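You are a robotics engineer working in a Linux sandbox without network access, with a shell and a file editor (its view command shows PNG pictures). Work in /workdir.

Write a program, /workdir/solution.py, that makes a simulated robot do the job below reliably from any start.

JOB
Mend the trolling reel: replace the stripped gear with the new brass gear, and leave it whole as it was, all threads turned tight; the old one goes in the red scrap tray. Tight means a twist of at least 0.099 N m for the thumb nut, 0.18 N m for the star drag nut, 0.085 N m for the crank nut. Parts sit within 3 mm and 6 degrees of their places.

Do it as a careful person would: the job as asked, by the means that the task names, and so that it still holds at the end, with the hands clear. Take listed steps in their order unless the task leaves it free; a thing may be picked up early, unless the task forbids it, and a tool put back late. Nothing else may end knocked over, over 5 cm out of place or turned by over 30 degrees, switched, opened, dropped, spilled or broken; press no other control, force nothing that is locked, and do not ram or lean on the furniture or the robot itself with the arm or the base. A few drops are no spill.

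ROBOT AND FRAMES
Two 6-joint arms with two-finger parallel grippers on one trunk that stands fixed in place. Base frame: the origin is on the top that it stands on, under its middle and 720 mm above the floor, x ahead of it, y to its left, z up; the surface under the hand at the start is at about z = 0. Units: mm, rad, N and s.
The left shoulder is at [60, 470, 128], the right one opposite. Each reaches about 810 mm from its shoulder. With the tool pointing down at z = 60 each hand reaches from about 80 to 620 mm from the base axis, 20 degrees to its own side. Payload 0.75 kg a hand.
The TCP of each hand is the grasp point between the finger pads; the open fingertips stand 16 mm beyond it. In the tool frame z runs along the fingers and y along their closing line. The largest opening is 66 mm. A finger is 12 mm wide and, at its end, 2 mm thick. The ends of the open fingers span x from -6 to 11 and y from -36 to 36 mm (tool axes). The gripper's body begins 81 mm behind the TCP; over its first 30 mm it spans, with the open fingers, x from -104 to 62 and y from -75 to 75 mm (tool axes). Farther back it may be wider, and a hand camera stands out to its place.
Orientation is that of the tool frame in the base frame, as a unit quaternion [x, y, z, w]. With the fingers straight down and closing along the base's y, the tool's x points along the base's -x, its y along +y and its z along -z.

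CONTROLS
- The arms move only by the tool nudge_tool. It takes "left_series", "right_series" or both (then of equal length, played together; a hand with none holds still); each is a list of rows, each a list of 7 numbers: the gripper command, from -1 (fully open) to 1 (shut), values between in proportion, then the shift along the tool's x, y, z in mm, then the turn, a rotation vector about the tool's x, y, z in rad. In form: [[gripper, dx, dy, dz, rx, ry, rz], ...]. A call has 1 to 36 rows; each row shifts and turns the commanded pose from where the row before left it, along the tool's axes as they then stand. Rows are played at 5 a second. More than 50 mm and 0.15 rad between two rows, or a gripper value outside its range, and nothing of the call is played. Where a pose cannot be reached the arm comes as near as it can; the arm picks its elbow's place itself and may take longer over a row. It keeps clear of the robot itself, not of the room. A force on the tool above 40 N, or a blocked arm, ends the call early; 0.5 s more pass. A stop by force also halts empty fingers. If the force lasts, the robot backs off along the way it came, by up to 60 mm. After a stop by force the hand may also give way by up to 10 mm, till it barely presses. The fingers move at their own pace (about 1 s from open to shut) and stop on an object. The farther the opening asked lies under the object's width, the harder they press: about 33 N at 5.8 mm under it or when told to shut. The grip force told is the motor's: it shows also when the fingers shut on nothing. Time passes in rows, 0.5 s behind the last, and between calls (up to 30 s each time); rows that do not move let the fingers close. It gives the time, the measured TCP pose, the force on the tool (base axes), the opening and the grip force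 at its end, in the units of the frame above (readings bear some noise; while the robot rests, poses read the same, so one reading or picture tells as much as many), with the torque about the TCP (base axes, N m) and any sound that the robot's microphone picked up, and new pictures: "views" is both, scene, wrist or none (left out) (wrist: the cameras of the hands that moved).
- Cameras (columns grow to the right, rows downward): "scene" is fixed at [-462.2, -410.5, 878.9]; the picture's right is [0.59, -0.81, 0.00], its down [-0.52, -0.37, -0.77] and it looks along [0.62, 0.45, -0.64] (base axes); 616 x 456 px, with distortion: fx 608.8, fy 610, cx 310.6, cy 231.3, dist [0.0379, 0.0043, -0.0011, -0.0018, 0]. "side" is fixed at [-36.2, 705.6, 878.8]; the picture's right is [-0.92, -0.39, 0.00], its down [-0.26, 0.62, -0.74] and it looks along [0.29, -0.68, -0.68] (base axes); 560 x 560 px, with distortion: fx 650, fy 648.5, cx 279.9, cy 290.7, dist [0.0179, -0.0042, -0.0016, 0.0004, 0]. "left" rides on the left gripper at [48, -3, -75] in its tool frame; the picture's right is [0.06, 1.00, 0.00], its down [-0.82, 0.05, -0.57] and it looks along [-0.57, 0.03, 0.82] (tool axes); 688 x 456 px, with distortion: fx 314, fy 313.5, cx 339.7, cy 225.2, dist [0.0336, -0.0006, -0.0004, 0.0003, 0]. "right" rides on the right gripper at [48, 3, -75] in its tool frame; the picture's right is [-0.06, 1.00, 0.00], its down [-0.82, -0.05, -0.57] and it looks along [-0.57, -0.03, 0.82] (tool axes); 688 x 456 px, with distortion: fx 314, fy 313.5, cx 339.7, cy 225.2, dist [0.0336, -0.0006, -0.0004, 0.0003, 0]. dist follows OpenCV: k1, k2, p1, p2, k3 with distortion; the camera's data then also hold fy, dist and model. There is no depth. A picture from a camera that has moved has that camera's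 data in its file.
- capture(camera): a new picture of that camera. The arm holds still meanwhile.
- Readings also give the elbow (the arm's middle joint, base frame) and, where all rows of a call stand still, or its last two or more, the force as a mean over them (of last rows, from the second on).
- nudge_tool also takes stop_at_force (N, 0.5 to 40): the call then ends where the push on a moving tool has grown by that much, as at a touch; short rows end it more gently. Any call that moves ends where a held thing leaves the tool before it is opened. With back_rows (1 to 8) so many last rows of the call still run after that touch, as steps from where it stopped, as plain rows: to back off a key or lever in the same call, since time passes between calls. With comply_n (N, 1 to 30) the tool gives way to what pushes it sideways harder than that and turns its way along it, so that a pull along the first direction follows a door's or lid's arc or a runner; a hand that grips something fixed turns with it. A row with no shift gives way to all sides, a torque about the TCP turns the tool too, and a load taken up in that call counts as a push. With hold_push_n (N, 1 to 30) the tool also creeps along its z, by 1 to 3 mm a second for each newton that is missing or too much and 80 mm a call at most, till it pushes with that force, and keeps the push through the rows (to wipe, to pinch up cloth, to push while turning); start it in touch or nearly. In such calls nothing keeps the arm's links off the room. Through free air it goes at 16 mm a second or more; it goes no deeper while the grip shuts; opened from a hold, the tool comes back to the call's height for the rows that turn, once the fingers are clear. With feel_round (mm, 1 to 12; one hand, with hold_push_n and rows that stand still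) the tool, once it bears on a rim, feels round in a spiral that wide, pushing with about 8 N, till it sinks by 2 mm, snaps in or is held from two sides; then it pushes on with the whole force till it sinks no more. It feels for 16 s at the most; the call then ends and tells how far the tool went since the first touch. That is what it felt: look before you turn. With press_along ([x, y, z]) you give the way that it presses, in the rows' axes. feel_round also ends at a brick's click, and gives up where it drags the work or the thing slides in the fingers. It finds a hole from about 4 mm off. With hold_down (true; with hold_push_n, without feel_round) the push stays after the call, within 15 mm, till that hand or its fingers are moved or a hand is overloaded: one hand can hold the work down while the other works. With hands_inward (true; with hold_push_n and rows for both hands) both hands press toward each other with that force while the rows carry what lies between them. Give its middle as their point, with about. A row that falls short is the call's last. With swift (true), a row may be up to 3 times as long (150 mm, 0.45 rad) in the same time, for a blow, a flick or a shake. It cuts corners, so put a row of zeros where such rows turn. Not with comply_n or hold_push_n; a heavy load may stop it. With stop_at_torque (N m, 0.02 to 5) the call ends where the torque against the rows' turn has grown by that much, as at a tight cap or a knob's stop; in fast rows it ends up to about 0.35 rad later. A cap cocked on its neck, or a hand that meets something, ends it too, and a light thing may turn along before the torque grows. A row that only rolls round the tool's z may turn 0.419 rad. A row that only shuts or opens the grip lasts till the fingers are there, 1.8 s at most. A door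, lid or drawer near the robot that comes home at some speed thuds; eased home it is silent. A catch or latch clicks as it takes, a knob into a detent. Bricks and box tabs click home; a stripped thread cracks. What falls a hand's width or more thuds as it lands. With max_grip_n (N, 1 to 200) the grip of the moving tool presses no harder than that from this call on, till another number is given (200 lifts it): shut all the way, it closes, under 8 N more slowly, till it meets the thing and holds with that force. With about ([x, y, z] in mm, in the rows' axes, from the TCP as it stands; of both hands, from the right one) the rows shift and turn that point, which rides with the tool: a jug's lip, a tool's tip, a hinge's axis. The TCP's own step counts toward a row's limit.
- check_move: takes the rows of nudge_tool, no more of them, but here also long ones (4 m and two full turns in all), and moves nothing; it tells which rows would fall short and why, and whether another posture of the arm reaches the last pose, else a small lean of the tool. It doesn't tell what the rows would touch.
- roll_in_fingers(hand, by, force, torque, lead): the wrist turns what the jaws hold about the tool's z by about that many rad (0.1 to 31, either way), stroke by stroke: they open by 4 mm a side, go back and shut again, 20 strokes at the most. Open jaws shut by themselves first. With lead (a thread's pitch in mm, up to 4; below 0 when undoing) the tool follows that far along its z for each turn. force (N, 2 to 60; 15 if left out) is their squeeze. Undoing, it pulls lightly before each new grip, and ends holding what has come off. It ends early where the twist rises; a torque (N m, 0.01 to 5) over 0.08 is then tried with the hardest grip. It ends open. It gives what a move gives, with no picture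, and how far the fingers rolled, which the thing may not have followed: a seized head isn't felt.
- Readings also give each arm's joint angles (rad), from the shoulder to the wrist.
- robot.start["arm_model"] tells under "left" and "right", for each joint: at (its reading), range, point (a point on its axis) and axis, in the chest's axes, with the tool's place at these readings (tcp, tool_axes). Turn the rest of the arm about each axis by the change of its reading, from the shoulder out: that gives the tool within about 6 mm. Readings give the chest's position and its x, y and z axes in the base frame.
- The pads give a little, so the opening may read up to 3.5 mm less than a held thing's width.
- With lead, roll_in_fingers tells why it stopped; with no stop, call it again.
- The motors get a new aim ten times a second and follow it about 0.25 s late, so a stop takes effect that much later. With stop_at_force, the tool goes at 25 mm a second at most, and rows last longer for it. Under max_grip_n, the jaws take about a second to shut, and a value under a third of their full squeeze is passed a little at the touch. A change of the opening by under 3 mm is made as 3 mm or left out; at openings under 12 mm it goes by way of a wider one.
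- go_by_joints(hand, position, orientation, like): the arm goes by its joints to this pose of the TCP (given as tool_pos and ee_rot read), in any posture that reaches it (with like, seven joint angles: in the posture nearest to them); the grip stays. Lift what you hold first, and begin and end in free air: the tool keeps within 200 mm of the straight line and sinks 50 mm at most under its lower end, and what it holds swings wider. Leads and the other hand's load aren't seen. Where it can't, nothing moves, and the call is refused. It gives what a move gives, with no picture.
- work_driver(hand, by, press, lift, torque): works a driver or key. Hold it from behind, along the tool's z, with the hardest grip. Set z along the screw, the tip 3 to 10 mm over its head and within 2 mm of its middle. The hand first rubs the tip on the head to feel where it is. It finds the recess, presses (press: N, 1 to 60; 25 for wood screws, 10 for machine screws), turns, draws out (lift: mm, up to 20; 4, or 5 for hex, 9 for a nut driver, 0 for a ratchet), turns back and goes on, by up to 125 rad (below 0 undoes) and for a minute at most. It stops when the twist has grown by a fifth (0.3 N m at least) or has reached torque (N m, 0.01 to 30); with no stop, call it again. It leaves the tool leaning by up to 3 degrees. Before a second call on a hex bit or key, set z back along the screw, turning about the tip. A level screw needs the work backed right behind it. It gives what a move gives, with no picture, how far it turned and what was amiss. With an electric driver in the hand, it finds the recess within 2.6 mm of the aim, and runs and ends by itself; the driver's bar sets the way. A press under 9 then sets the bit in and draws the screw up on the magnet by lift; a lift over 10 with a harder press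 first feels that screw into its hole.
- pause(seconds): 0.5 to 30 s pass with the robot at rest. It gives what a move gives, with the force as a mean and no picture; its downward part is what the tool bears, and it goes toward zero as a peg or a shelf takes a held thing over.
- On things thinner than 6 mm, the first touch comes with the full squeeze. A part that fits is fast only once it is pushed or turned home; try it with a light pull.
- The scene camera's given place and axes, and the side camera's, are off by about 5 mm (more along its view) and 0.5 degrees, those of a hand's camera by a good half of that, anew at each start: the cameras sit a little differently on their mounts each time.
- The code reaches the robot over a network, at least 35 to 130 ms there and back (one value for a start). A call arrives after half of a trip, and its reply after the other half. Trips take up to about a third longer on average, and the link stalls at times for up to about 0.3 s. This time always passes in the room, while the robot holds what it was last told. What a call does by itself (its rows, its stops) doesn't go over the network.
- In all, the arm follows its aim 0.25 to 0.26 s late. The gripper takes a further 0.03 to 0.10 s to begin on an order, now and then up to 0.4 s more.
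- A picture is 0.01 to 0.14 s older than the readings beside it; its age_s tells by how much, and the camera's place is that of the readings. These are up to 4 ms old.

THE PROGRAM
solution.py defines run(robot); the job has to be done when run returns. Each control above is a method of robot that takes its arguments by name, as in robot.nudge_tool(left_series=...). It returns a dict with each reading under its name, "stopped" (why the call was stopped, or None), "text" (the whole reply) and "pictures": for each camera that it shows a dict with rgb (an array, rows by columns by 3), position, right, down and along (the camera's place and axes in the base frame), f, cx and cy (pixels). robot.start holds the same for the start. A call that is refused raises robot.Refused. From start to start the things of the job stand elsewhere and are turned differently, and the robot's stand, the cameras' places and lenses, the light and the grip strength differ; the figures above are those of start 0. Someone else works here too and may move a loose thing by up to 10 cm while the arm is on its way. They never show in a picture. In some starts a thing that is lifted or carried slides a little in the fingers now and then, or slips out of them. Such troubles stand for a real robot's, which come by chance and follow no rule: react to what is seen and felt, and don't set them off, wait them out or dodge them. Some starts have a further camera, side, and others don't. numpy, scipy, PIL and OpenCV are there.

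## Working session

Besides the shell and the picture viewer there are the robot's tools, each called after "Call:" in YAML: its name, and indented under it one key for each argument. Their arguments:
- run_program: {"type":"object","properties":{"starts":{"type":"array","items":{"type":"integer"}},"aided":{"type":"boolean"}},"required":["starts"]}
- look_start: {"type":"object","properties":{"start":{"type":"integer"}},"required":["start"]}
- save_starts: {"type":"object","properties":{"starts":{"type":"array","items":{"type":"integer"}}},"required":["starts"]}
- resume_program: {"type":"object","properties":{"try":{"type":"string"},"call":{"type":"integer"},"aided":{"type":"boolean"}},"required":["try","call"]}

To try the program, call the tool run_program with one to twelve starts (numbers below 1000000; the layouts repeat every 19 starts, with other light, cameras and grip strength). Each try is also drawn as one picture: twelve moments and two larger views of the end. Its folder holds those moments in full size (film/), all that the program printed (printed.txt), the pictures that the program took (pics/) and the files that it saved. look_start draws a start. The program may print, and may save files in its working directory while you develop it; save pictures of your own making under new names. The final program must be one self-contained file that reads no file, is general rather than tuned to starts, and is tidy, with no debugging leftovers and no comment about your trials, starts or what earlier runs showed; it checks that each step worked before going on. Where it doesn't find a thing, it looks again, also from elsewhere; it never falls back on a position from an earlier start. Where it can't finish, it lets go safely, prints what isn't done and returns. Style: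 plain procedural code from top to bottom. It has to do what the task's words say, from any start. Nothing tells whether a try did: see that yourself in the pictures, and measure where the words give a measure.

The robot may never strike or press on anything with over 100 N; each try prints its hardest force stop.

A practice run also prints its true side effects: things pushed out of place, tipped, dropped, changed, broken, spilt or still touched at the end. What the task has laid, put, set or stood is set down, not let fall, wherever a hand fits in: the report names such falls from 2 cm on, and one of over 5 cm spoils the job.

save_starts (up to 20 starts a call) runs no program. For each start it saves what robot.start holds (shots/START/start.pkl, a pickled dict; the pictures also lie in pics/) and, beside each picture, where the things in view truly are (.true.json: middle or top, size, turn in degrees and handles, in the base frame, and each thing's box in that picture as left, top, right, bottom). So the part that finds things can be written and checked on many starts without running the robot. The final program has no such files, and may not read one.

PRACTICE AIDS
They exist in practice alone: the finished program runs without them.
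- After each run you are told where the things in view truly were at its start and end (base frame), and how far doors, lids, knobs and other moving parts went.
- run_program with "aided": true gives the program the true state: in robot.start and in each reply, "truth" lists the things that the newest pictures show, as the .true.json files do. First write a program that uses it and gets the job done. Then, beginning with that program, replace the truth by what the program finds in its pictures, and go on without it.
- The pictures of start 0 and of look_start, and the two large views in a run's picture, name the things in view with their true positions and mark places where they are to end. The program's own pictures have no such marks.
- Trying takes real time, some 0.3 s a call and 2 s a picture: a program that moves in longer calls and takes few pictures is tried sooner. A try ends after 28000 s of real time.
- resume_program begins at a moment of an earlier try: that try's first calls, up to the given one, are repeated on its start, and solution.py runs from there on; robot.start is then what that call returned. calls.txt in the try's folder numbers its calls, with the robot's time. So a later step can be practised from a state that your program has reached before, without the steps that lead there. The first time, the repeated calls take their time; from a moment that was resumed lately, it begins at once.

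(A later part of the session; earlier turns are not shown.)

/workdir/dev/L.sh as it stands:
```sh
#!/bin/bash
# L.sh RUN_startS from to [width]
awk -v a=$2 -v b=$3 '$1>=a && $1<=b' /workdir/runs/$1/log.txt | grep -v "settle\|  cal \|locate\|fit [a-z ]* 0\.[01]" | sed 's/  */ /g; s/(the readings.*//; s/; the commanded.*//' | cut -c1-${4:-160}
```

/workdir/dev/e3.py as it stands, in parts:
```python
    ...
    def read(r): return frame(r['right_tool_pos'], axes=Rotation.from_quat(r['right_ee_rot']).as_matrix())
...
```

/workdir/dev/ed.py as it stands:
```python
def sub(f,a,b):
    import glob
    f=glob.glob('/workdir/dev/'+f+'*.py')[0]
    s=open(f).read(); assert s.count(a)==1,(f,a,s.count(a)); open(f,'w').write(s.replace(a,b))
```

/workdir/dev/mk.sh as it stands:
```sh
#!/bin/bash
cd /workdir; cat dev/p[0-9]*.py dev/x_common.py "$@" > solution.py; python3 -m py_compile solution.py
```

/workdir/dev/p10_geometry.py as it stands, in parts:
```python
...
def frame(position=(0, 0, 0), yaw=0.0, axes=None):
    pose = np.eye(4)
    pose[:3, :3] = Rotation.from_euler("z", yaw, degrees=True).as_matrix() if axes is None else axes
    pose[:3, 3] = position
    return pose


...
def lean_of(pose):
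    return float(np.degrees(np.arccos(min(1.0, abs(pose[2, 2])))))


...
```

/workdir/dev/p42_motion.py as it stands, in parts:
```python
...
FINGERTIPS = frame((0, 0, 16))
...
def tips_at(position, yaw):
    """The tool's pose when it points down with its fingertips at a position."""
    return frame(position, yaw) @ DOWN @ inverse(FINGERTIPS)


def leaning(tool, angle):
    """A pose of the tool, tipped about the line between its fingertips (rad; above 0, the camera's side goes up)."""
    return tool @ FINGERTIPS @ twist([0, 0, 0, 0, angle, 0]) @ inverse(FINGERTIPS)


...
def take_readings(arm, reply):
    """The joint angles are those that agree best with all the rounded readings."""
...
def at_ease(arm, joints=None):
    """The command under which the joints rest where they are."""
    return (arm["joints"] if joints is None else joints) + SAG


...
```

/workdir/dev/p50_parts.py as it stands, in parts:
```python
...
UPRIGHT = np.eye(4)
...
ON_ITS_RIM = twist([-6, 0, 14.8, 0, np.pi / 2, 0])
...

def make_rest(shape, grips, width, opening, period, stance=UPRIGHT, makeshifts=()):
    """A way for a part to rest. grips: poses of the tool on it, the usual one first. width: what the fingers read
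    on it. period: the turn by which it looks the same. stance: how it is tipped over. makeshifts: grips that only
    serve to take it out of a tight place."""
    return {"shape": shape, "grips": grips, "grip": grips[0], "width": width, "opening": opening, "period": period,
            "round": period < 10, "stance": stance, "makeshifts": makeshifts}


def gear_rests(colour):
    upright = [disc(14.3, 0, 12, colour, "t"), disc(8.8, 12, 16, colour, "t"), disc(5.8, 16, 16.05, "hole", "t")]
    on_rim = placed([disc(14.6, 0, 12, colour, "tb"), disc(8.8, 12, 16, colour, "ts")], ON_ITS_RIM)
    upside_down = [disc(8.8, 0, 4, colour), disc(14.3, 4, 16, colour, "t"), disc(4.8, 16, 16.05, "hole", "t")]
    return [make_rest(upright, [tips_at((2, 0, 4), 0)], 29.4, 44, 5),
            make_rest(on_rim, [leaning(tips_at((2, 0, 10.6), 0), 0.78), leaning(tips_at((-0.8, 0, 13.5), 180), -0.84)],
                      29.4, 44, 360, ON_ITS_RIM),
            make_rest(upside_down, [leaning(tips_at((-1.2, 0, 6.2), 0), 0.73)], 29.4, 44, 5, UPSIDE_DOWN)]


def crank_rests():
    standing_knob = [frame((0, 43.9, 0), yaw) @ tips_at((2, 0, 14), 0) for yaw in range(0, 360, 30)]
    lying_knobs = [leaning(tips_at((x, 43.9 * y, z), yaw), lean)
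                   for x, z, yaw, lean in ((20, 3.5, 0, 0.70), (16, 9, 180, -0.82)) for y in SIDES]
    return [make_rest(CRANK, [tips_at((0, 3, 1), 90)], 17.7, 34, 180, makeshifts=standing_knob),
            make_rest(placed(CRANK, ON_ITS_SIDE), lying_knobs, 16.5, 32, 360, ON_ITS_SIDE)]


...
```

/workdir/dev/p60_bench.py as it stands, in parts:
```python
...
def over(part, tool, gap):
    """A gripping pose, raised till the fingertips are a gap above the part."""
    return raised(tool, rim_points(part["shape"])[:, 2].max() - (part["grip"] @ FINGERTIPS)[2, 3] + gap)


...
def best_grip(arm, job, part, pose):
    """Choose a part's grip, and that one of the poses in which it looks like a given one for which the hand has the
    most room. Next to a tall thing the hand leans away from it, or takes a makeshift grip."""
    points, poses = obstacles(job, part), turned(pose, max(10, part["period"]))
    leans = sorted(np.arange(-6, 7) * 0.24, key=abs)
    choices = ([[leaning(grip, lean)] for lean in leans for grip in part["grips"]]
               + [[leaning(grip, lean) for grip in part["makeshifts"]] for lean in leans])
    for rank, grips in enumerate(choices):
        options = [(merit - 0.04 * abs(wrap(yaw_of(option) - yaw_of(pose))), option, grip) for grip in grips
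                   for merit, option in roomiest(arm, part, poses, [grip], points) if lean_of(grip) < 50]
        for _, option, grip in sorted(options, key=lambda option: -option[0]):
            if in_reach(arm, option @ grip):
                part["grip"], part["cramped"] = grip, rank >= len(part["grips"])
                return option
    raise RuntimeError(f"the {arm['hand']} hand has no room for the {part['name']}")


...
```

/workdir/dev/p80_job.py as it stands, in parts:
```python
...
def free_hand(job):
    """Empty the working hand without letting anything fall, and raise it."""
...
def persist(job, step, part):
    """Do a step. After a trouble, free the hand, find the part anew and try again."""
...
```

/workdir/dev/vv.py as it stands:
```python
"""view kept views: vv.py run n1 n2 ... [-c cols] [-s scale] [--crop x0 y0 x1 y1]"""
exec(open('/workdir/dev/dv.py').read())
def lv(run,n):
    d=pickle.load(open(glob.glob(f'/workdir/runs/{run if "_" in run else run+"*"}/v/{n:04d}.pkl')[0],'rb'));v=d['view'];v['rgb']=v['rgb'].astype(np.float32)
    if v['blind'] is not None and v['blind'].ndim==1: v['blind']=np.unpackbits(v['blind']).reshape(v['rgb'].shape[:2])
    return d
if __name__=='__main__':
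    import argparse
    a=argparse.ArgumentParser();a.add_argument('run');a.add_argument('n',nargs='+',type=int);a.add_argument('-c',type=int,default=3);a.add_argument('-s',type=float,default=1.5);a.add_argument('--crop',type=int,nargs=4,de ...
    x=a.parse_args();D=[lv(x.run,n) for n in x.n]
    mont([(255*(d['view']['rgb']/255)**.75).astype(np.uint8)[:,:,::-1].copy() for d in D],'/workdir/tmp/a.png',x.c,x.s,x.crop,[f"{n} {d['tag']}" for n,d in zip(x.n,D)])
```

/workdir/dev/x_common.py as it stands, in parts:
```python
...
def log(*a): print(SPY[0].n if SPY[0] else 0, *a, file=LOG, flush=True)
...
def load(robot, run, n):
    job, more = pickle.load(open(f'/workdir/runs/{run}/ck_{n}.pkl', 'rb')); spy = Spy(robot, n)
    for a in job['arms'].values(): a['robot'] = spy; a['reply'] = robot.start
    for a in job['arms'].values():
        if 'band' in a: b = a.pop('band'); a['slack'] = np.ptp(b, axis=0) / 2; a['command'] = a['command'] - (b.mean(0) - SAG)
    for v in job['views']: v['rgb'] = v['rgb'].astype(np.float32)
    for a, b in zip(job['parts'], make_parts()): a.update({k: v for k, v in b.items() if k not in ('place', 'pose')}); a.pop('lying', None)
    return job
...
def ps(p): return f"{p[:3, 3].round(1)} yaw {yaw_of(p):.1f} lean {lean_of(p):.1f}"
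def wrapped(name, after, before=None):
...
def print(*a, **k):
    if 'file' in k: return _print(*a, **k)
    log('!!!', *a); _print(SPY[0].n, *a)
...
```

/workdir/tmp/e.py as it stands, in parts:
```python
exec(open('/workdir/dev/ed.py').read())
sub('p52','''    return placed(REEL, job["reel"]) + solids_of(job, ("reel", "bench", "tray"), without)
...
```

Call:
run_program:
  starts: [1022,1023,1024,1025,1026,1027,1028,1029,1030,1031,1032,1033]

```text
start 1022: the program ran to its end; ended at 2034 s after 982 calls; force stops 0; side effects: none; picture: runs/055_start1022/film.png
truly, at the start (base frame, mm): new brass gear middle [0.0, -332.0, 8.0], turned 74.0 degrees; reel side cover middle [125.0, -110.0, 100.0], turned -90.0 degrees; reel crank middle [105.0, -110.0, 154.0], turned -90.0 degrees; thumb nut middle [133.0, -79.0, 113.0], turned -90.0 degrees; thumb nut middle [133.0, -141.0, 113.0], turned -90.0 degrees; star drag nut middle [105.0, -112.0, 123.0], turned -90.0 degrees; crank nut middle [105.0, -110.0, 153.0], turned -90.0 degrees; red scrap tray top [123.0, 137.0, 4.0], turned -95.0 degrees; rod handle leaflet middle [444.0, 630.0, 133.0], turned -90.0 degrees; reel leaflet middle [345.0, -86.0, 133.0], turned -99.0 degrees; blue trim ring middle [40.0, 633.0, 4.0], turned -121.0 degrees
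truly, at the end (base frame, mm): new brass gear middle [105.0, -110.0, 92.0], turned -23.0 degrees; reel side cover middle [125.0, -110.0, 100.0], turned -91.0 degrees; reel crank middle [105.0, -110.0, 154.0], turned -90.0 degrees; thumb nut middle [133.0, -79.0, 113.0], turned 89.0 degrees; thumb nut middle [133.0, -141.0, 113.0], turned 75.0 degrees; star drag nut middle [107.0, -108.0, 123.0], turned 45.0 degrees; crank nut middle [105.0, -110.0, 153.0], turned 88.0 degrees; stripped gear middle [123.0, 135.0, 12.0], turned -84.0 degrees; red scrap tray top [123.0, 137.0, 4.0], turned -95.0 degrees; rod handle leaflet middle [444.0, 630.0, 133.0], turned -90.0 degrees; reel leaflet middle [345.0, -86.0, 133.0], turned -99.0 degrees
977 The reel is mended, and the old gear is in the scrap tray.

start 1023: the program ran to its end; ended at 1068 s after 527 calls; force stops 0; side effects: none; picture: runs/055_start1023/film.png
truly, at the start (base frame, mm): new brass gear middle [238.0, -98.0, 8.0], turned -79.0 degrees; reel side cover middle [125.0, -110.0, 100.0], turned -90.0 degrees; reel crank middle [105.0, -110.0, 154.0], turned -90.0 degrees; thumb nut middle [133.0, -79.0, 113.0], turned -90.0 degrees; thumb nut middle [133.0, -141.0, 113.0], turned -90.0 degrees; star drag nut middle [105.0, -112.0, 123.0], turned -90.0 degrees; crank nut middle [105.0, -110.0, 153.0], turned -90.0 degrees; red scrap tray top [157.0, 59.0, 4.0], turned -120.0 degrees; rod handle leaflet middle [444.0, 630.0, 133.0], turned -90.0 degrees; reel leaflet middle [400.0, -77.0, 133.0], turned -84.0 degrees; reel seat middle [176.0, 765.0, 36.0], turned -74.0 degrees; blue trim ring middle [40.0, 633.0, 4.0], turned -121.0 degrees
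truly, at the end (base frame, mm): 
208 Trouble: the star drag nut has slipped out of the fingers.
445 Trouble: the new gear has slipped out of the fingers.
456 Trouble: the right hand has no room for the new gear.
467 Trouble: the right hand has no room for the new gear.
478 Trouble: the right hand has no room for the new gear.
489 Trouble: the right hand has no room for the new gear.
500 Trouble: the right hand has no room for the new gear.
511 Trouble: the right hand has no room for the new gear.
522 Trouble: the right hand has no room for the new gear.
522 Stopped: giving up on the new gear. Not done: refit the new gear, refit the side cover, refit the thumb nut, refit the thumb nut, refit the star drag nut, refit the crank, refit the crank nut.

start 1024: the program ran to its end; ended at 2119 s after 1032 calls; force stops 0; side effects: none; picture: runs/055_start1024/film.png
truly, at the start (base frame, mm): new brass gear middle [96.0, -177.0, 8.0], turned 94.0 degrees; reel side cover middle [125.0, -10.0, 100.0], turned -90.0 degrees; reel crank middle [105.0, -10.0, 154.0], turned -90.0 degrees; thumb nut middle [133.0, 21.0, 113.0], turned -90.0 degrees; thumb nut middle [133.0, -41.0, 113.0], turned -90.0 degrees; star drag nut middle [105.0, -12.0, 123.0], turned -90.0 degrees; crank nut middle [105.0, -10.0, 153.0], turned -90.0 degrees; red scrap tray top [39.0, 170.0, 4.0], turned -70.0 degrees; reel leaflet middle [375.0, -94.0, 133.0], turned -77.0 degrees; rod handle leaflet middle [444.0, 730.0, 133.0], turned -90.0 degrees
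truly, at the end (base frame, mm): new brass gear middle [105.0, -10.0, 92.0], turned 113.0 degrees; reel side cover middle [125.0, -10.0, 100.0], turned -90.0 degrees; reel crank middle [105.0, -10.0, 154.0], turned -90.0 degrees; thumb nut middle [133.0, 21.0, 113.0], turned 81.0 degrees; thumb nut middle [133.0, -41.0, 113.0], turned 35.0 degrees; star drag nut middle [107.0, -8.0, 123.0], turned 42.0 degrees; crank nut middle [105.0, -10.0, 153.0], turned 63.0 degrees; stripped gear middle [39.0, 167.0, 12.0], turned 110.0 degrees; red scrap tray top [39.0, 170.0, 4.0], turned -70.0 degrees; rod handle leaflet middle [444.0, 730.0, 133.0], turned -90.0 degrees; reel leaflet middle [375.0, -94.0, 133.0], turned -77.0 degrees
841 Trouble: the crank has slipped out of the fingers.
1027 The reel is mended, and the old gear is in the scrap tray.

start 1025: the program ran to its end; ended at 2048 s after 972 calls; force stops 0; side effects: none; picture: runs/055_start1025/film.png
truly, at the start (base frame, mm): new brass gear middle [138.0, -332.0, 8.0], turned 15.0 degrees; reel side cover middle [125.0, -110.0, 100.0], turned -90.0 degrees; reel crank middle [105.0, -110.0, 154.0], turned -90.0 degrees; thumb nut middle [133.0, -79.0, 113.0], turned -90.0 degrees; thumb nut middle [133.0, -141.0, 113.0], turned -90.0 degrees; star drag nut middle [105.0, -112.0, 123.0], turned -90.0 degrees; crank nut middle [105.0, -110.0, 153.0], turned -90.0 degrees; red scrap tray top [134.0, 96.0, 4.0], turned -77.0 degrees; rod handle leaflet middle [444.0, 630.0, 133.0], turned -90.0 degrees; reel leaflet middle [380.0, -139.0, 133.0], turned -102.0 degrees; reel seat middle [176.0, 765.0, 36.0], turned -74.0 degrees
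truly, at the end (base frame, mm): new brass gear middle [105.0, -110.0, 92.0], turned -17.0 degrees; reel side cover middle [125.0, -110.0, 100.0], turned -90.0 degrees; reel crank middle [105.0, -110.0, 154.0], turned -90.0 degrees; thumb nut middle [133.0, -79.0, 113.0], turned 90.0 degrees; thumb nut middle [133.0, -141.0, 113.0], turned 90.0 degrees; star drag nut middle [107.0, -108.0, 123.0], turned 44.0 degrees; crank nut middle [105.0, -110.0, 153.0], turned 80.0 degrees; stripped gear middle [136.0, 95.0, 12.0], turned 103.0 degrees; red scrap tray top [134.0, 96.0, 4.0], turned -77.0 degrees; rod handle leaflet middle [444.0, 630.0, 133.0], turned -90.0 degrees; reel leaflet middle [380.0, -139.0, 133.0], turned -102.0 degrees
967 The reel is mended, and the old gear is in the scrap tray.

start 1026: the program ran to its end; ended at 2277 s after 1050 calls; force stops 0; side effects: none; picture: runs/055_start1026/film.png
truly, at the start (base frame, mm): new brass gear middle [245.0, -94.0, 8.0], turned -46.0 degrees; reel side cover middle [125.0, -110.0, 100.0], turned -90.0 degrees; reel crank middle [105.0, -110.0, 154.0], turned -90.0 degrees; thumb nut middle [133.0, -79.0, 113.0], turned -90.0 degrees; thumb nut middle [133.0, -141.0, 113.0], turned -90.0 degrees; star drag nut middle [105.0, -112.0, 123.0], turned -90.0 degrees; crank nut middle [105.0, -110.0, 153.0], turned -90.0 degrees; red scrap tray top [137.0, 147.0, 4.0], turned -85.0 degrees; rod handle leaflet middle [444.0, 630.0, 133.0], turned -90.0 degrees; reel leaflet middle [434.0, -146.0, 133.0], turned -107.0 degrees; reel seat middle [176.0, 765.0, 36.0], turned -74.0 degrees
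truly, at the end (base frame, mm): new brass gear middle [105.0, -110.0, 92.0], turned -136.0 degrees; reel side cover middle [125.0, -110.0, 100.0], turned -90.0 degrees; reel crank middle [105.0, -110.0, 154.0], turned -90.0 degrees; thumb nut middle [133.0, -79.0, 113.0], turned 70.0 degrees; thumb nut middle [133.0, -141.0, 113.0], turned 68.0 degrees; star drag nut middle [107.0, -108.0, 123.0], turned 46.0 degrees; crank nut middle [105.0, -110.0, 153.0], turned 77.0 degrees; stripped gear middle [139.0, 146.0, 12.0], turned -85.0 degrees; red scrap tray top [137.0, 147.0, 4.0], turned -85.0 degrees; rod handle leaflet middle [444.0, 630.0, 133.0], turned -90.0 degrees; reel leaflet middle [434.0, -146.0, 133.0], turned -107.0 degrees
1045 The reel is mended, and the old gear is in the scrap tray.

start 1027: the program ran to its end; ended at 2091 s after 929 calls; force stops 0; side effects: none; picture: runs/055_start1027/film.png
truly, at the start (base frame, mm): new brass gear middle [263.0, -31.0, 8.0], turned 18.0 degrees; reel side cover middle [125.0, -110.0, 100.0], turned -90.0 degrees; reel crank middle [105.0, -110.0, 154.0], turned -90.0 degrees; thumb nut middle [133.0, -79.0, 113.0], turned -90.0 degrees; thumb nut middle [133.0, -141.0, 113.0], turned -90.0 degrees; star drag nut middle [105.0, -112.0, 123.0], turned -90.0 degrees; crank nut middle [105.0, -110.0, 153.0], turned -90.0 degrees; red scrap tray top [123.0, 163.0, 4.0], turned -56.0 degrees; rod handle leaflet middle [444.0, 630.0, 133.0], turned -90.0 degrees; reel leaflet middle [424.0, -130.0, 133.0], turned -91.0 degrees
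truly, at the end (base frame, mm): new brass gear middle [105.0, -110.0, 92.0], turned -68.0 degrees; reel side cover middle [125.0, -110.0, 100.0], turned -90.0 degrees; reel crank middle [105.0, -110.0, 154.0], turned -90.0 degrees; thumb nut middle [133.0, -79.0, 113.0], turned 96.0 degrees; thumb nut middle [133.0, -141.0, 113.0], turned 82.0 degrees; star drag nut middle [104.0, -108.0, 123.0], turned 117.0 degrees; crank nut middle [105.0, -110.0, 153.0], turned 82.0 degrees; stripped gear middle [121.0, 161.0, 12.0], turned 128.0 degrees; red scrap tray top [123.0, 163.0, 4.0], turned -56.0 degrees; rod handle leaflet middle [444.0, 630.0, 133.0], turned -90.0 degrees; reel leaflet middle [424.0, -130.0, 133.0], turned -91.0 degrees
720 Trouble: the star drag nut does not stand where it should.
924 The reel is mended, and the old gear is in the scrap tray.

start 1028: the program ran to its end; ended at 1994 s after 957 calls; force stops 0; side effects: none; picture: runs/055_start1028/film.png
truly, at the start (base frame, mm): new brass gear middle [141.0, -268.0, 8.0], turned -56.0 degrees; reel side cover middle [125.0, -110.0, 100.0], turned -90.0 degrees; reel crank middle [105.0, -110.0, 154.0], turned -90.0 degrees; thumb nut middle [133.0, -79.0, 113.0], turned -90.0 degrees; thumb nut middle [133.0, -141.0, 113.0], turned -90.0 degrees; star drag nut middle [105.0, -112.0, 123.0], turned -90.0 degrees; crank nut middle [105.0, -110.0, 153.0], turned -90.0 degrees; red scrap tray top [142.0, 140.0, 4.0], turned -127.0 degrees; rod handle leaflet middle [444.0, 630.0, 133.0], turned -90.0 degrees; reel seat middle [176.0, 765.0, 36.0], turned -74.0 degrees; reel leaflet middle [435.0, -99.0, 133.0], turned -102.0 degrees; blue trim ring middle [40.0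, 633.0, 4.0], turned -121.0 degrees
truly, at the end (base frame, mm): new brass gear middle [105.0, -110.0, 92.0], turned -36.0 degrees; reel side cover middle [125.0, -109.0, 100.0], turned -90.0 degrees; reel crank middle [105.0, -110.0, 154.0], turned -90.0 degrees; thumb nut middle [133.0, -79.0, 113.0], turned 70.0 degrees; thumb nut middle [133.0, -141.0, 113.0], turned 58.0 degrees; star drag nut middle [107.0, -108.0, 123.0], turned 43.0 degrees; crank nut middle [105.0, -110.0, 153.0], turned 75.0 degrees; stripped gear middle [143.0, 139.0, 12.0], turned -127.0 degrees; red scrap tray top [142.0, 140.0, 4.0], turned -127.0 degrees; rod handle leaflet middle [444.0, 630.0, 133.0], turned -90.0 degrees
952 The reel is mended, and the old gear is in the scrap tray.

start 1029: the program ran to its end; ended at 2091 s after 977 calls; force stops 0; side effects: none; picture: runs/055_start1029/film.png
truly, at the start (base frame, mm): new brass gear middle [1.0, -167.0, 8.0], turned -129.0 degrees; reel side cover middle [125.0, -110.0, 100.0], turned -90.0 degrees; reel crank middle [105.0, -110.0, 154.0], turned -90.0 degrees; thumb nut middle [133.0, -79.0, 113.0], turned -90.0 degrees; thumb nut middle [133.0, -141.0, 113.0], turned -90.0 degrees; star drag nut middle [105.0, -112.0, 123.0], turned -90.0 degrees; crank nut middle [105.0, -110.0, 153.0], turned -90.0 degrees; red scrap tray top [160.0, 119.0, 4.0], turned -56.0 degrees; rod handle leaflet middle [444.0, 630.0, 133.0], turned -90.0 degrees; reel leaflet middle [455.0, -93.0, 133.0], turned -87.0 degrees
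truly, at the end (base frame, mm): new brass gear middle [105.0, -110.0, 92.0], turned 142.0 degrees; reel side cover middle [125.0, -110.0, 100.0], turned -90.0 degrees; reel crank middle [105.0, -110.0, 154.0], turned -90.0 degrees; thumb nut middle [133.0, -79.0, 113.0], turned 94.0 degrees; thumb nut middle [133.0, -141.0, 113.0], turned 70.0 degrees; star drag nut middle [107.0, -108.0, 123.0], turned 45.0 degrees; crank nut middle [105.0, -110.0, 153.0], turned 91.0 degrees; stripped gear middle [160.0, 117.0, 12.0], turned 124.0 degrees; red scrap tray top [160.0, 119.0, 4.0], turned -56.0 degrees; rod handle leaflet middle [444.0, 630.0, 133.0], turned -90.0 degrees
972 The reel is mended, and the old gear is in the scrap tray.

start 1030: the program ran to its end; ended at 2199 s after 1014 calls; force stops 0; side effects: none; picture: runs/055_start1030/film.png
truly, at the start (base frame, mm): new brass gear middle [118.0, -158.0, 8.0], turned -82.0 degrees; reel side cover middle [125.0, -10.0, 100.0], turned -90.0 degrees; reel crank middle [105.0, -10.0, 154.0], turned -90.0 degrees; thumb nut middle [133.0, 21.0, 113.0], turned -90.0 degrees; thumb nut middle [133.0, -41.0, 113.0], turned -90.0 degrees; star drag nut middle [105.0, -12.0, 123.0], turned -90.0 degrees; crank nut middle [105.0, -10.0, 153.0], turned -90.0 degrees; red scrap tray top [89.0, 164.0, 4.0], turned -76.0 degrees; reel leaflet middle [445.0, -77.0, 133.0], turned -79.0 degrees; red scrap tray middle [89.0, 164.0, 13.0], turned -76.0 degrees
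truly, at the end (base frame, mm): new brass gear middle [105.0, -10.0, 92.0], turned -81.0 degrees; reel side cover middle [125.0, -10.0, 100.0], turned -90.0 degrees; reel crank middle [105.0, -10.0, 154.0], turned -90.0 degrees; thumb nut middle [133.0, 21.0, 113.0], turned 98.0 degrees; thumb nut middle [133.0, -41.0, 113.0], turned 81.0 degrees; star drag nut middle [104.0, -12.0, 123.0], turned -116.0 degrees; crank nut middle [105.0, -10.0, 153.0], turned 94.0 degrees; stripped gear middle [88.0, 162.0, 12.0], turned 105.0 degrees; red scrap tray top [89.0, 164.0, 4.0], turned -76.0 degrees; rod handle leaflet middle [444.0, 730.0, 133.0], turned -90.0 degrees
1009 The reel is mended, and the old gear is in the scrap tray.

start 1031: the program ran to its end; ended at 2023 s after 961 calls; force stops 0; side effects: none; picture: runs/055_start1031/film.png
truly, at the start (base frame, mm): new brass gear middle [98.0, -280.0, 8.0], turned 127.0 degrees; reel side cover middle [125.0, -60.0, 100.0], turned -90.0 degrees; reel crank middle [105.0, -60.0, 154.0], turned -90.0 degrees; thumb nut middle [133.0, -29.0, 113.0], turned -90.0 degrees; thumb nut middle [133.0, -91.0, 113.0], turned -90.0 degrees; star drag nut middle [105.0, -62.0, 123.0], turned -90.0 degrees; crank nut middle [105.0, -60.0, 153.0], turned -90.0 degrees; red scrap tray top [187.0, 145.0, 4.0], turned -99.0 degrees; reel leaflet middle [429.0, -178.0, 133.0], turned -81.0 degrees; rod handle leaflet middle [444.0, 680.0, 133.0], turned -90.0 degrees
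truly, at the end (base frame, mm): new brass gear middle [105.0, -60.0, 92.0], turned 137.0 degrees; reel side cover middle [125.0, -59.0, 100.0], turned -90.0 degrees; reel crank middle [105.0, -60.0, 154.0], turned -90.0 degrees; thumb nut middle [133.0, -29.0, 113.0], turned 102.0 degrees; thumb nut middle [133.0, -91.0, 113.0], turned 81.0 degrees; star drag nut middle [107.0, -58.0, 123.0], turned 46.0 degrees; crank nut middle [105.0, -60.0, 153.0], turned 70.0 degrees; stripped gear middle [188.0, 144.0, 12.0], turned -89.0 degrees; red scrap tray top [187.0, 145.0, 4.0], turned -99.0 degrees; rod handle leaflet middle [444.0, 680.0, 133.0], turned -90.0 degrees; reel leaflet middle [429.0, -178.0, 133.0], turned -81.0 degrees
956 The reel is mended, and the old gear is in the scrap tray.

start 1032: the program ran to its end; ended at 2332 s after 1109 calls; force stops 0; side effects: none; picture: runs/055_start1032/film.png
truly, at the start (base frame, mm): new brass gear middle [10.0, -143.0, 8.0], turned 8.0 degrees; reel side cover middle [125.0, -110.0, 100.0], turned -90.0 degrees; reel crank middle [105.0, -110.0, 154.0], turned -90.0 degrees; thumb nut middle [133.0, -79.0, 113.0], turned -90.0 degrees; thumb nut middle [133.0, -141.0, 113.0], turned -90.0 degrees; star drag nut middle [105.0, -112.0, 123.0], turned -90.0 degrees; crank nut middle [105.0, -110.0, 153.0], turned -90.0 degrees; red scrap tray top [166.0, 118.0, 4.0], turned -114.0 degrees; rod handle leaflet middle [444.0, 630.0, 133.0], turned -90.0 degrees; reel leaflet middle [481.0, -161.0, 133.0], turned -99.0 degrees; reel seat middle [176.0, 765.0, 36.0], turned -74.0 degrees; blue trim ring middle [40.0, 633.0, 4.0], turned -121.0 degrees
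truly, at the end (base frame, mm): new brass gear middle [105.0, -110.0, 92.0], turned -92.0 degrees; reel side cover middle [125.0, -110.0, 100.0], turned -90.0 degrees; reel crank middle [105.0, -110.0, 154.0], turned -90.0 degrees; thumb nut middle [133.0, -79.0, 113.0], turned 92.0 degrees; thumb nut middle [133.0, -141.0, 113.0], turned 67.0 degrees; star drag nut middle [107.0, -108.0, 123.0], turned 44.0 degrees; crank nut middle [105.0, -110.0, 153.0], turned 54.0 degrees; stripped gear middle [169.0, 113.0, 12.0], turned -114.0 degrees; red scrap tray top [166.0, 118.0, 4.0], turned -114.0 degrees; rod handle leaflet middle [444.0, 630.0, 133.0], turned -90.0 degrees; reel leaflet middle [533.0, -209.0, 133.0], turned -90.0 degrees; blue trim ring middle [40.0, 633.0, 4.0], turned -121.0 degrees
1104 The reel is mended, and the old gear is in the scrap tray.

start 1033: the program ran to its end; ended at 1939 s after 909 calls; force stops 0; side effects: none; picture: runs/055_start1033/film.png
truly, at the start (base frame, mm): new brass gear middle [101.0, -258.0, 8.0], turned -164.0 degrees; reel side cover middle [125.0, -110.0, 100.0], turned -90.0 degrees; reel crank middle [105.0, -110.0, 154.0], turned -90.0 degrees; thumb nut middle [133.0, -79.0, 113.0], turned -90.0 degrees; thumb nut middle [133.0, -141.0, 113.0], turned -90.0 degrees; star drag nut middle [105.0, -112.0, 123.0], turned -90.0 degrees; crank nut middle [105.0, -110.0, 153.0], turned -90.0 degrees; red scrap tray top [195.0, 133.0, 4.0], turned -54.0 degrees; rod handle leaflet middle [444.0, 630.0, 133.0], turned -90.0 degrees; reel leaflet middle [435.0, -102.0, 133.0], turned -85.0 degrees; reel seat middle [176.0, 765.0, 36.0], turned -74.0 degrees; blue trim ring middle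 [40.0, 633.0, 4.0], turned -121.0 degrees
truly, at the end (base frame, mm): new brass gear middle [105.0, -110.0, 92.0], turned -158.0 degrees; reel side cover middle [125.0, -109.0, 100.0], turned -90.0 degrees; reel crank middle [105.0, -110.0, 154.0], turned -90.0 degrees; thumb nut middle [133.0, -79.0, 113.0], turned 83.0 degrees; thumb nut middle [133.0, -141.0, 113.0], turned 74.0 degrees; star drag nut middle [107.0, -108.0, 123.0], turned 43.0 degrees; crank nut middle [105.0, -110.0, 153.0], turned 67.0 degrees; stripped gear middle [193.0, 131.0, 12.0], turned 126.0 degrees; red scrap tray top [195.0, 133.0, 4.0], turned -54.0 degrees; rod handle leaflet middle [444.0, 630.0, 133.0], turned -90.0 degrees
904 The reel is mended, and the old gear is in the scrap tray.
```

```bash
cd /workdir; grep "leaflet" runs/055_start1023/log.txt | cut -c1-160; dev/L.sh 055_start1023 425 458 150 | cut -c1-150 | head -24; ls runs/055_start1023/v | awk -F. '$1>445 && $1<460' | tr '\n' ' '; python3 dev/vv.py 055_start1023 $(ls runs/055_start1023/v | awk -F. '$1>445 && $1<460 {print $1+0}' | tail -2) -c 2 -s 1 --crop 0 0 688 456
```

```text
41 leaflet [290. -90.   0.] yaw 5.0 lean 0.0 tray [168.8  81.5   0. ] yaw 60.3 lean 0.0 gear [ 235.4 -100.9    0. ] yaw 0.0 lean 0.0
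428 fit old gear 0.60 88 [154.5 59.2 4.7] yaw 150.8 lean 0.1 by [ 0.2 0.3 -0. ] 
428 < set_down 10 None
428 > search scrap tray
433 fit scrap tray 0.98 202 [153.7 57.2 0. ] yaw 60.3 lean 0.1 by [-0.7 1.1 0. ] 
433 < search 5 bench [153.7 57.2 0. ] yaw 60.3 lean 0.0
433 CHECKPOINT scrap old gear t 889.0 03:27
433 > pick_up new gear right
438 fit new gear 0.86 101 [235.4 -99.4 -0. ] yaw 90.0 lean 0.0 by [-0.5 1. -0. ] 
440 fit new gear 0.69 110 [235.2 -99.1 -0. ] yaw 90.0 lean 0.0 by [-0.2 0.3 -0. ] 
443 grip t 905.6 tip [235.6 -96.6 3.8] yaw 90.2 lean 0.2 w 28.8 33.3 F [-2.5, -6.4, -0.2] Tz 0.01 q6 -0.51
444 < pick_up 11 None
444 > put_on new gear right
445 # nudge_tool stopped in row 8 (right hand): the held thing left the tool
445 !!! Trouble: the new gear has slipped out of the fingers.
445 > free_hand
448 < free_hand 3
448 > search new gear
452 fit new gear 0.87 33 [ 207.5 -139. -0. ] yaw 68.0 lean 0.0 by [ 0.1 -0.6 -0. ] 
452 fit new gear 0.55 23 [ 206.3 -142.2 -0. ] yaw 90.3 lean 0.0 by [-1.1 -0. -0. ] 
456 fit new gear 0.49 52 [ 207.7 -138.5 -0. ] yaw 68.5 lean 0.0 by [ 0.3 -1.8 -0. ] 
456 < search 8 bench [ 207.7 -138.5 -0. ] yaw 68.5 lean 0.0
456 > pick_up new gear right
456 !!! Trouble: the right hand has no room for the new gear.
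456 > free_hand
0452.pkl 0456.pkl 
```

View /workdir/tmp/a.png

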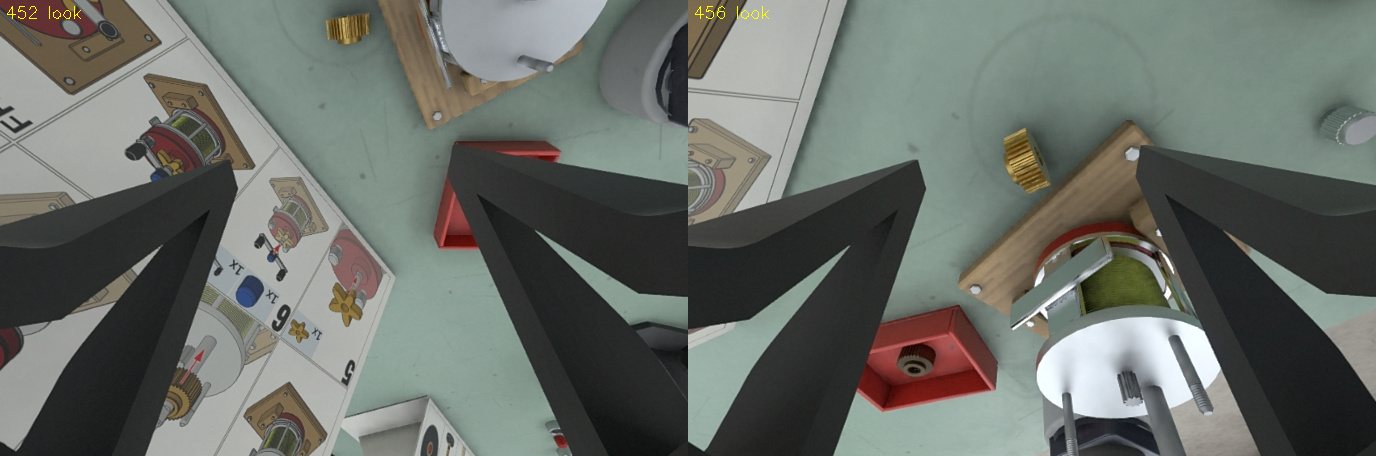

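```bash
cd /workdir; grep "leaflet" runs/055_start1032/log.txt | cut -c1-160; grep "#\|!!!" runs/055_start1032/log.txt | grep -v "check_move\|stopped in row.*torque\|twist" | cut -c1-140 | head -5; grep CHECKPOINT runs/055_start1032/log.txt | awk '{printf "%s ", $1}'; echo; grep " spot " runs/055_start1032/log.txt | sed 's/  */ /g; s/yaw.*//' | tr '\n' ';'; python3 - <<'E'
import cv2,glob
fs=sorted(glob.glob('/workdir/runs/055_start1032/film/*'));print(len(fs),fs[:2])
import numpy as np
im=[cv2.resize(cv2.imread(f),(308,228)) for f in fs[:12]]
cv2.imwrite('/workdir/tmp/a.png',np.vstack([np.hstack(im[i:i+4]) for i in (0,4,8)]))
E
```

```text
41 leaflet [ 375. -135.    0.] yaw -10.0 lean 0.0 tray [159.4 108.2   0. ] yaw 65.3 lean 0.0 gear [   3.7 -152.8    0. ] yaw -0.0 lean 0.0
1104 !!! The reel is mended, and the old gear is in the scrap tray.
41 127 159 260 338 410 442 539 609 673 750 830 952 1006 1104 
36 spot [ 240. -210. 0.] ;37 spot [270. -60. 0.] ;38 spot [ 45. -255. 0.] ;39 spot [ 165. -255. 0.] ;40 spot [ 285. -135. 0.] ;41 spot [ 210. -300. 0.] ;42 spot [ 165. -255. 0.] ;128 spot [ 45. -255. 0.] ;160 spot [270. -60. 0.] ;261 spot [ 270. -135. 0.] ;339 spot [ 210. -300. 0.] ;411 spot [ 240. -360. 0.] ;468 spot [255. 15. 0.] ;12 ['/workdir/runs/055_start1032/film/00_0s.png', '/workdir/runs/055_start1032/film/01_47s.png']
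```

View /workdir/tmp/a.png

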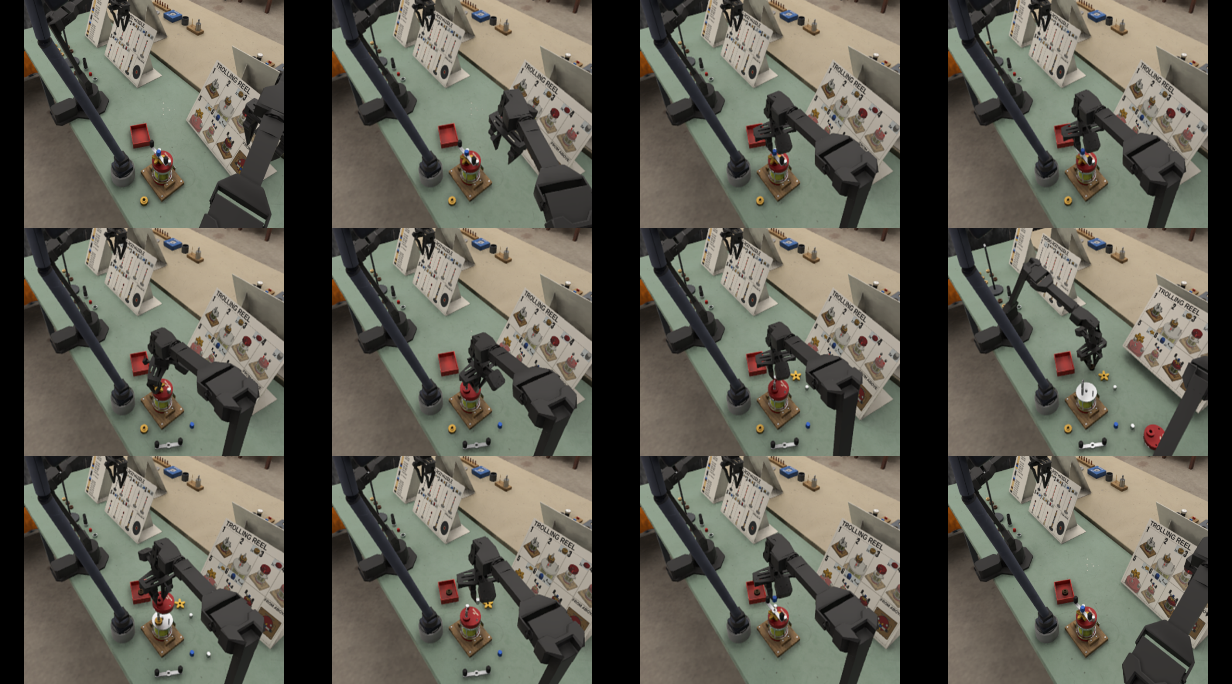

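```bash
cd /workdir; python3 - <<'E'
exec(open('/workdir/dev/ed.py').read())
sub('p50', '''stance=UPRIGHT, makeshifts=()):
    """A way for a part to rest. grips: poses of the tool on it, the usual one first. width: what the fingers read
    on it. period: the turn by which it looks the same. stance: how it is tipped over. makeshifts: grips that only
    serve to take it out of a tight place."""''', '''stance=UPRIGHT, makeshift=((), 0)):
    """A way for a part to rest. grips: poses of the tool on it, the usual one first. width: what the fingers read
    on it. period: the turn by which it looks the same. stance: how it is tipped over. makeshift: grips that only
    serve to take it out of a tight place, and their width."""''')
sub('p50', '"makeshifts": makeshifts}', '"makeshift": makeshift}')
sub('p50', '17.7, 34, 180, makeshifts=standing_knob)', '18.7, 34, 180, makeshift=(standing_knob, 16.4))')
sub('p50', '''    return [make_rest(upright, [tips_at((2, 0, 4), 0)], 29.4, 44, 5),
            make_rest(on_rim, [leaning(tips_at((2, 0, 10.6), 0), 0.78), leaning(tips_at((-0.8, 0, 13.5), 180), -0.84)],
                      29.4, 44, 360, ON_ITS_RIM),
''', '''    teeth = [leaning(tips_at((2, 0, 10.6), 0), 0.78), leaning(tips_at((-0.8, 0, 13.5), 180), -0.84)]
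    faces = [frame((2, 0, 0), yaw) @ tips_at((2, 0, 7.5), 0) for yaw in (90, -90)]
    return [make_rest(upright, [tips_at((2, 0, 4), 0)], 29.4, 44, 5),
            make_rest(on_rim, teeth, 29.4, 44, 360, ON_ITS_RIM, (faces, 14.0)),
''')
sub('p60', '''    leans = sorted(np.arange(-6, 7) * 0.24, key=abs)
    choices = ([[leaning(grip, lean)] for lean in leans for grip in part["grips"]]
               + [[leaning(grip, lean) for grip in part["makeshifts"]] for lean in leans])
    for rank, grips in enumerate(choices):
''', '''    leans, (makeshifts, makeshift_width) = sorted(np.arange(-6, 7) * 0.24, key=abs), part["makeshift"]
    choices = ([([leaning(grip, lean)], part["width"]) for lean in leans for grip in part["grips"]]
               + [([leaning(grip, lean) for grip in makeshifts], makeshift_width) for lean in leans])
    for rank, (grips, width) in enumerate(choices):
''')
sub('p60', '''part["grip"], part["cramped"] = grip, rank >= len(part["grips"])''', '''part.update(grip=grip, width=width, cramped=rank >= len(part["grips"]))''')
E
python3 dev/t_room.py 8 v | grep "gear\|crank'"
cat > dev/e28.py <<'E'
wrapped('best_grip', lambda r, n, arm, job, part, pose: log('   best_grip', n, ps(r), 'lean %.0f' % lean_of(part['grip']), part['cramped'], (part['grip'] @ FINGERTIPS)[:3, 3], part['width']))
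def resumed(robot, run, ck, n):
    job = load(robot, run, ck); SPY[0].n = n; arm = job['arm'] = job['arms']['right']
    for a in job['arms'].values(): take_readings(a, robot.start); a['command'] = at_ease(a); a['grip'] = 1 - 2 * a['width'] / 66
    return job, arm
def run(robot):
    job, arm = resumed(robot, '055_start1023', 433, 448)
    part = job['parts'][7]; part['place'] = 'lost'
    try: persist(job, refit, part)
    except RuntimeError as e: print(e)
    free_hand(job)
E
dev/mk.sh dev/e28.py
```

```text
new gear 1 [ 28. -74.] -87 reel [ 102. -112.] leaflet -321.0
new gear 1 [  89. -110.] -2 reel [106. -12.] leaflet -251.0
new gear 1 [ 17. -95.] 91 reel [  94. -116.] leaflet -353.0
new gear 1 [ 17. -97.] 95 reel [  94. -116.] leaflet -352.0
new gear 1 [  47. -109.] 163 reel [  94. -116.] leaflet -322.0
new gear 1 [  94. -104.] -80 reel [102. -20.] leaflet -231.0
new gear 0 [ 50. -61.] -134 reel [114.  -8.] leaflet -170.0
new gear 0 [ 51. -70.] 129 reel [114.  -8.] leaflet -169.0
new gear 1 [ 42. -79.] 92 reel [114.  -8.] leaflet -178.0
new gear 2 [ 50. -55.] -77 reel [114.  -8.] leaflet -170.0
new gear 1 [210. -50.] -159 reel [106.  -8.] leaflet -76.0
new gear 1 [180. -20.] 51 reel [ 102. -104.] leaflet 105.0
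('new gear', 0) 288 plain 0.91 lean 0.08 after clearing 0.00 none 0.01
('new gear', 1) 288 plain 0.19 lean 0.75 after clearing 0.03 none 0.03
('new gear', 2) 288 plain 0.81 lean 0.18 after clearing 0.00 none 0.00
('crank', 0) 288 plain 0.91 lean 0.09 after clearing 0.00 none 0.00
('crank', 1) 288 plain 0.60 lean 0.40 after clearing 0.00 none 0.01
```

Call:
resume_program:
  try: "055_start1023"
  call: 448
  aided: true

```text
start 1023: the program ran to its end; ended at 1151 s after 116 calls; force stops 0; side effects: none; picture: runs/056_start1023/film.png
truly, at the start (base frame, mm): new brass gear middle [238.0, -98.0, 8.0], turned -79.0 degrees; reel side cover middle [125.0, -110.0, 100.0], turned -90.0 degrees; reel crank middle [105.0, -110.0, 154.0], turned -90.0 degrees; thumb nut middle [133.0, -79.0, 113.0], turned -90.0 degrees; thumb nut middle [133.0, -141.0, 113.0], turned -90.0 degrees; star drag nut middle [105.0, -112.0, 123.0], turned -90.0 degrees; crank nut middle [105.0, -110.0, 153.0], turned -90.0 degrees; red scrap tray top [157.0, 59.0, 4.0], turned -120.0 degrees; rod handle leaflet middle [444.0, 630.0, 133.0], turned -90.0 degrees; reel leaflet middle [400.0, -77.0, 133.0], turned -84.0 degrees; reel seat middle [176.0, 765.0, 36.0], turned -74.0 degrees; blue trim ring middle [40.0, 633.0, 4.0], turned -121.0 degrees
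truly, at the end (base frame, mm):
```

```bash
cd /workdir; dev/L.sh 056_start1023 452 570 150 | grep "best_grip\|grip t\|!!!\|spot\|held\|< search\|check_seated\|on pin\|fit new gear 0.[5-9]" | cut -c1-150 | awk '!/fit/ || NR%2' | head -40
```

```text
452 fit new gear 0.77 34 [ 207.4 -138.5 -0. ] yaw 67.9 lean 0.0 by [ 0.5 -1.2 -0. ] 
456 < search 8 bench [ 207.5 -138.6 -0. ] yaw 68.6 lean 0.0
457 best_grip 1 [ 207.5 -138.6 -0. ] yaw 68.6 lean 0.0 lean 14 True [2. 2. 7.5] 14.0
460 fit new gear 0.87 82 [ 207.5 -138.6 -0. ] yaw 68.5 lean 0.1 by [-0.2 -0.2 -0. ] 
465 grip t 942.7 tip [ 202.8 -133.9 7.6] yaw 160.3 lean 13.8 w 15.6 33.0 F [0.4, 0.2, 0.4] Tz -0.01 q6 -2.00
468 spot [ 345. -390. 0.] yaw -30.0 lean 0.0
472 held True [7.8 2. 5.5] [ 0. -0.2 0.6] moved [ 0. -4.7 0.5 0.3 0.2 -0.4] w 15.6
488 fit new gear 0.53 40 [ 346.9 -388.6 -0. ] yaw -29.3 lean 0.1 by [ 0.3 -1.1 -0. ] 
488 < search 9 bench [ 346.9 -388.6 -0. ] yaw -29.3 lean 0.0
489 best_grip 1 [ 346.9 -388.6 -0. ] yaw -29.3 lean 0.0 lean 45 False [ 2. 0. 10.6] 29.4
497 grip t 1006.9 tip [ 347.7 -389.1 10.6] yaw -29.5 lean 44.8 w 27.3 32.6 F [-0.8, 0.0, 0.4] Tz 0.02 q6 0.34
500 spot [ 330. -390. 0.] yaw 150.0 lean 0.0
504 held True [ 8.3 -0. 2.3] [-0. -0.1 -0. ] moved [0. 0. 0. 0. 0. 0.] w 27.3
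511 fit new gear 0.72 112 [ 329.7 -390.3 0.9] yaw 150.0 lean 0.1 by [-1.1 1. -0.1] 
516 fit new gear 0.75 30 [ 329.2 -391.7 0. ] yaw 150.0 lean 0.0 by [1.5 0.7 0. ] 
520 fit new gear 0.65 45 [ 330. -392.2 -0. ] yaw 150.0 lean 0.0 by [-0.7 0.2 -0. ] 
520 < search 9 bench [ 330.5 -390.8 0. ] yaw 150.0 lean 0.0
521 best_grip 1 [ 330.5 -390.8 0. ] yaw 150.0 lean 0.0 lean 0 False [2. 0. 4.] 29.4
528 fit new gear 0.73 116 [ 330.5 -390.9 -0. ] yaw 150.0 lean 0.1 by [-0.6 1. -0. ] 
533 grip t 1082.3 tip [ 329.7 -389.8 4.1] yaw 150.2 lean 0.4 w 27.3 32.3 F [-5.7, -2.0, 0.6] Tz -0.04 q6 -2.37
538 fit new gear 0.79 128 [ 105.4 -112.1 188.2] yaw -0.2 lean 0.7 by [ 0.1 -0.2 0. ] 
538 held True [ 1.1 -0.2 4.1] [-0.1 -0.4 0.2] moved [ 0.1 -0.2 0. -0. 0.1 0. ] w 27.3
542 fit new gear 0.78 125 [ 102.1 -112.2 158.1] yaw -0.2 lean 0.7 by [ 0.1 -0. 0. ] 
542 held True [1.1 0. 4.1] [-0.1 -0.3 0.2] moved [ 0.1 -0. 0. 0. 0.1 -0. ] w 27.3
550 fit new gear 0.71 112 [ 102.2 -112.1 148.4] yaw -0.0 lean 0.3 by [ 0.1 0.1 -0. ] 
550 held True [1.1 0.1 4.1] [-0.1 -0.3 0.2] moved [ 0.1 0.1 0. 0.1 0.1 -0. ] w 27.3
559 > check_seated new gear right
561 on pin True match 0.67
561 < check_seated 2 None
```

```bash
cd /workdir; awk '$1>=460 && $1<=480' runs/056_start1023/log.txt | sed 's/  */ /g' | cut -c1-140 | grep -v "cal " | head -16; python3 dev/vv.py 056_start1023 460 462 472 -c 3 -s 1.3 --crop 200 60 480 260
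```

```text
460 locate [(0.63, [208.0, -138.0], 69), (-1.0, [193.0, -154.0], 51)]
460 fit new gear 0.87 82 [ 207.5 -138.6 -0. ] yaw 68.5 lean 0.1 by [-0.2 -0.2 -0. ] 
461 settle 1 [0.9 0.7 0.2] z 38.0
462 locate [(0.57, [202.0, -136.0], 75), (-1.0, [200.0, -147.0], 51)]
462 fit new gear 0.39 41 [ 203.4 -136.8 -0. ] yaw 70.2 lean 0.0 by [ 1.9 -1.2 0. ] 
464 settle 1 [0.6 0.1 0.3] z 7.4
465 grip t 942.7 tip [ 202.8 -133.9 7.6] yaw 160.3 lean 13.8 w 15.6 33.0 F [0.4, 0.2, 0.4] Tz -0.01 q6 -2.00
466 < pick_up 10 None
468 spot [ 345. -390. 0.] yaw -30.0 lean 0.0
468 > set_down new gear right
472 fit new gear 0.80 66 [ 341.3 -392.4 44.2] yaw -30.1 lean 0.4 by [-2.3 -4.1 0.5] 
472 held True [7.8 2. 5.5] [ 0. -0.2 0.6] moved [ 0. -4.7 0.5 0.3 0.2 -0.4] w 15.6
473 settle 1 [1.1 0.5 0.3] z 15.6
474 push to 8.1 t 965.8 tip [ 350.4 -384.2 8. ] yaw 60.8 lean 13.5 w 15.6 33.1 F [3.1, 1.0, -3.7] Tz 0.03 q6 -1.18
475 push to 6.0 t 967.4 tip [ 351.5 -384.3 8. ] yaw 60.7 lean 13.9 w 15.6 33.2 F [1.7, 0.3, 1.7] Tz 0.03 q6 -1.18
479 locate [(0.67, [348.0, -386.0], -30), (-1.0, [332.0, -404.0], -48)]
```

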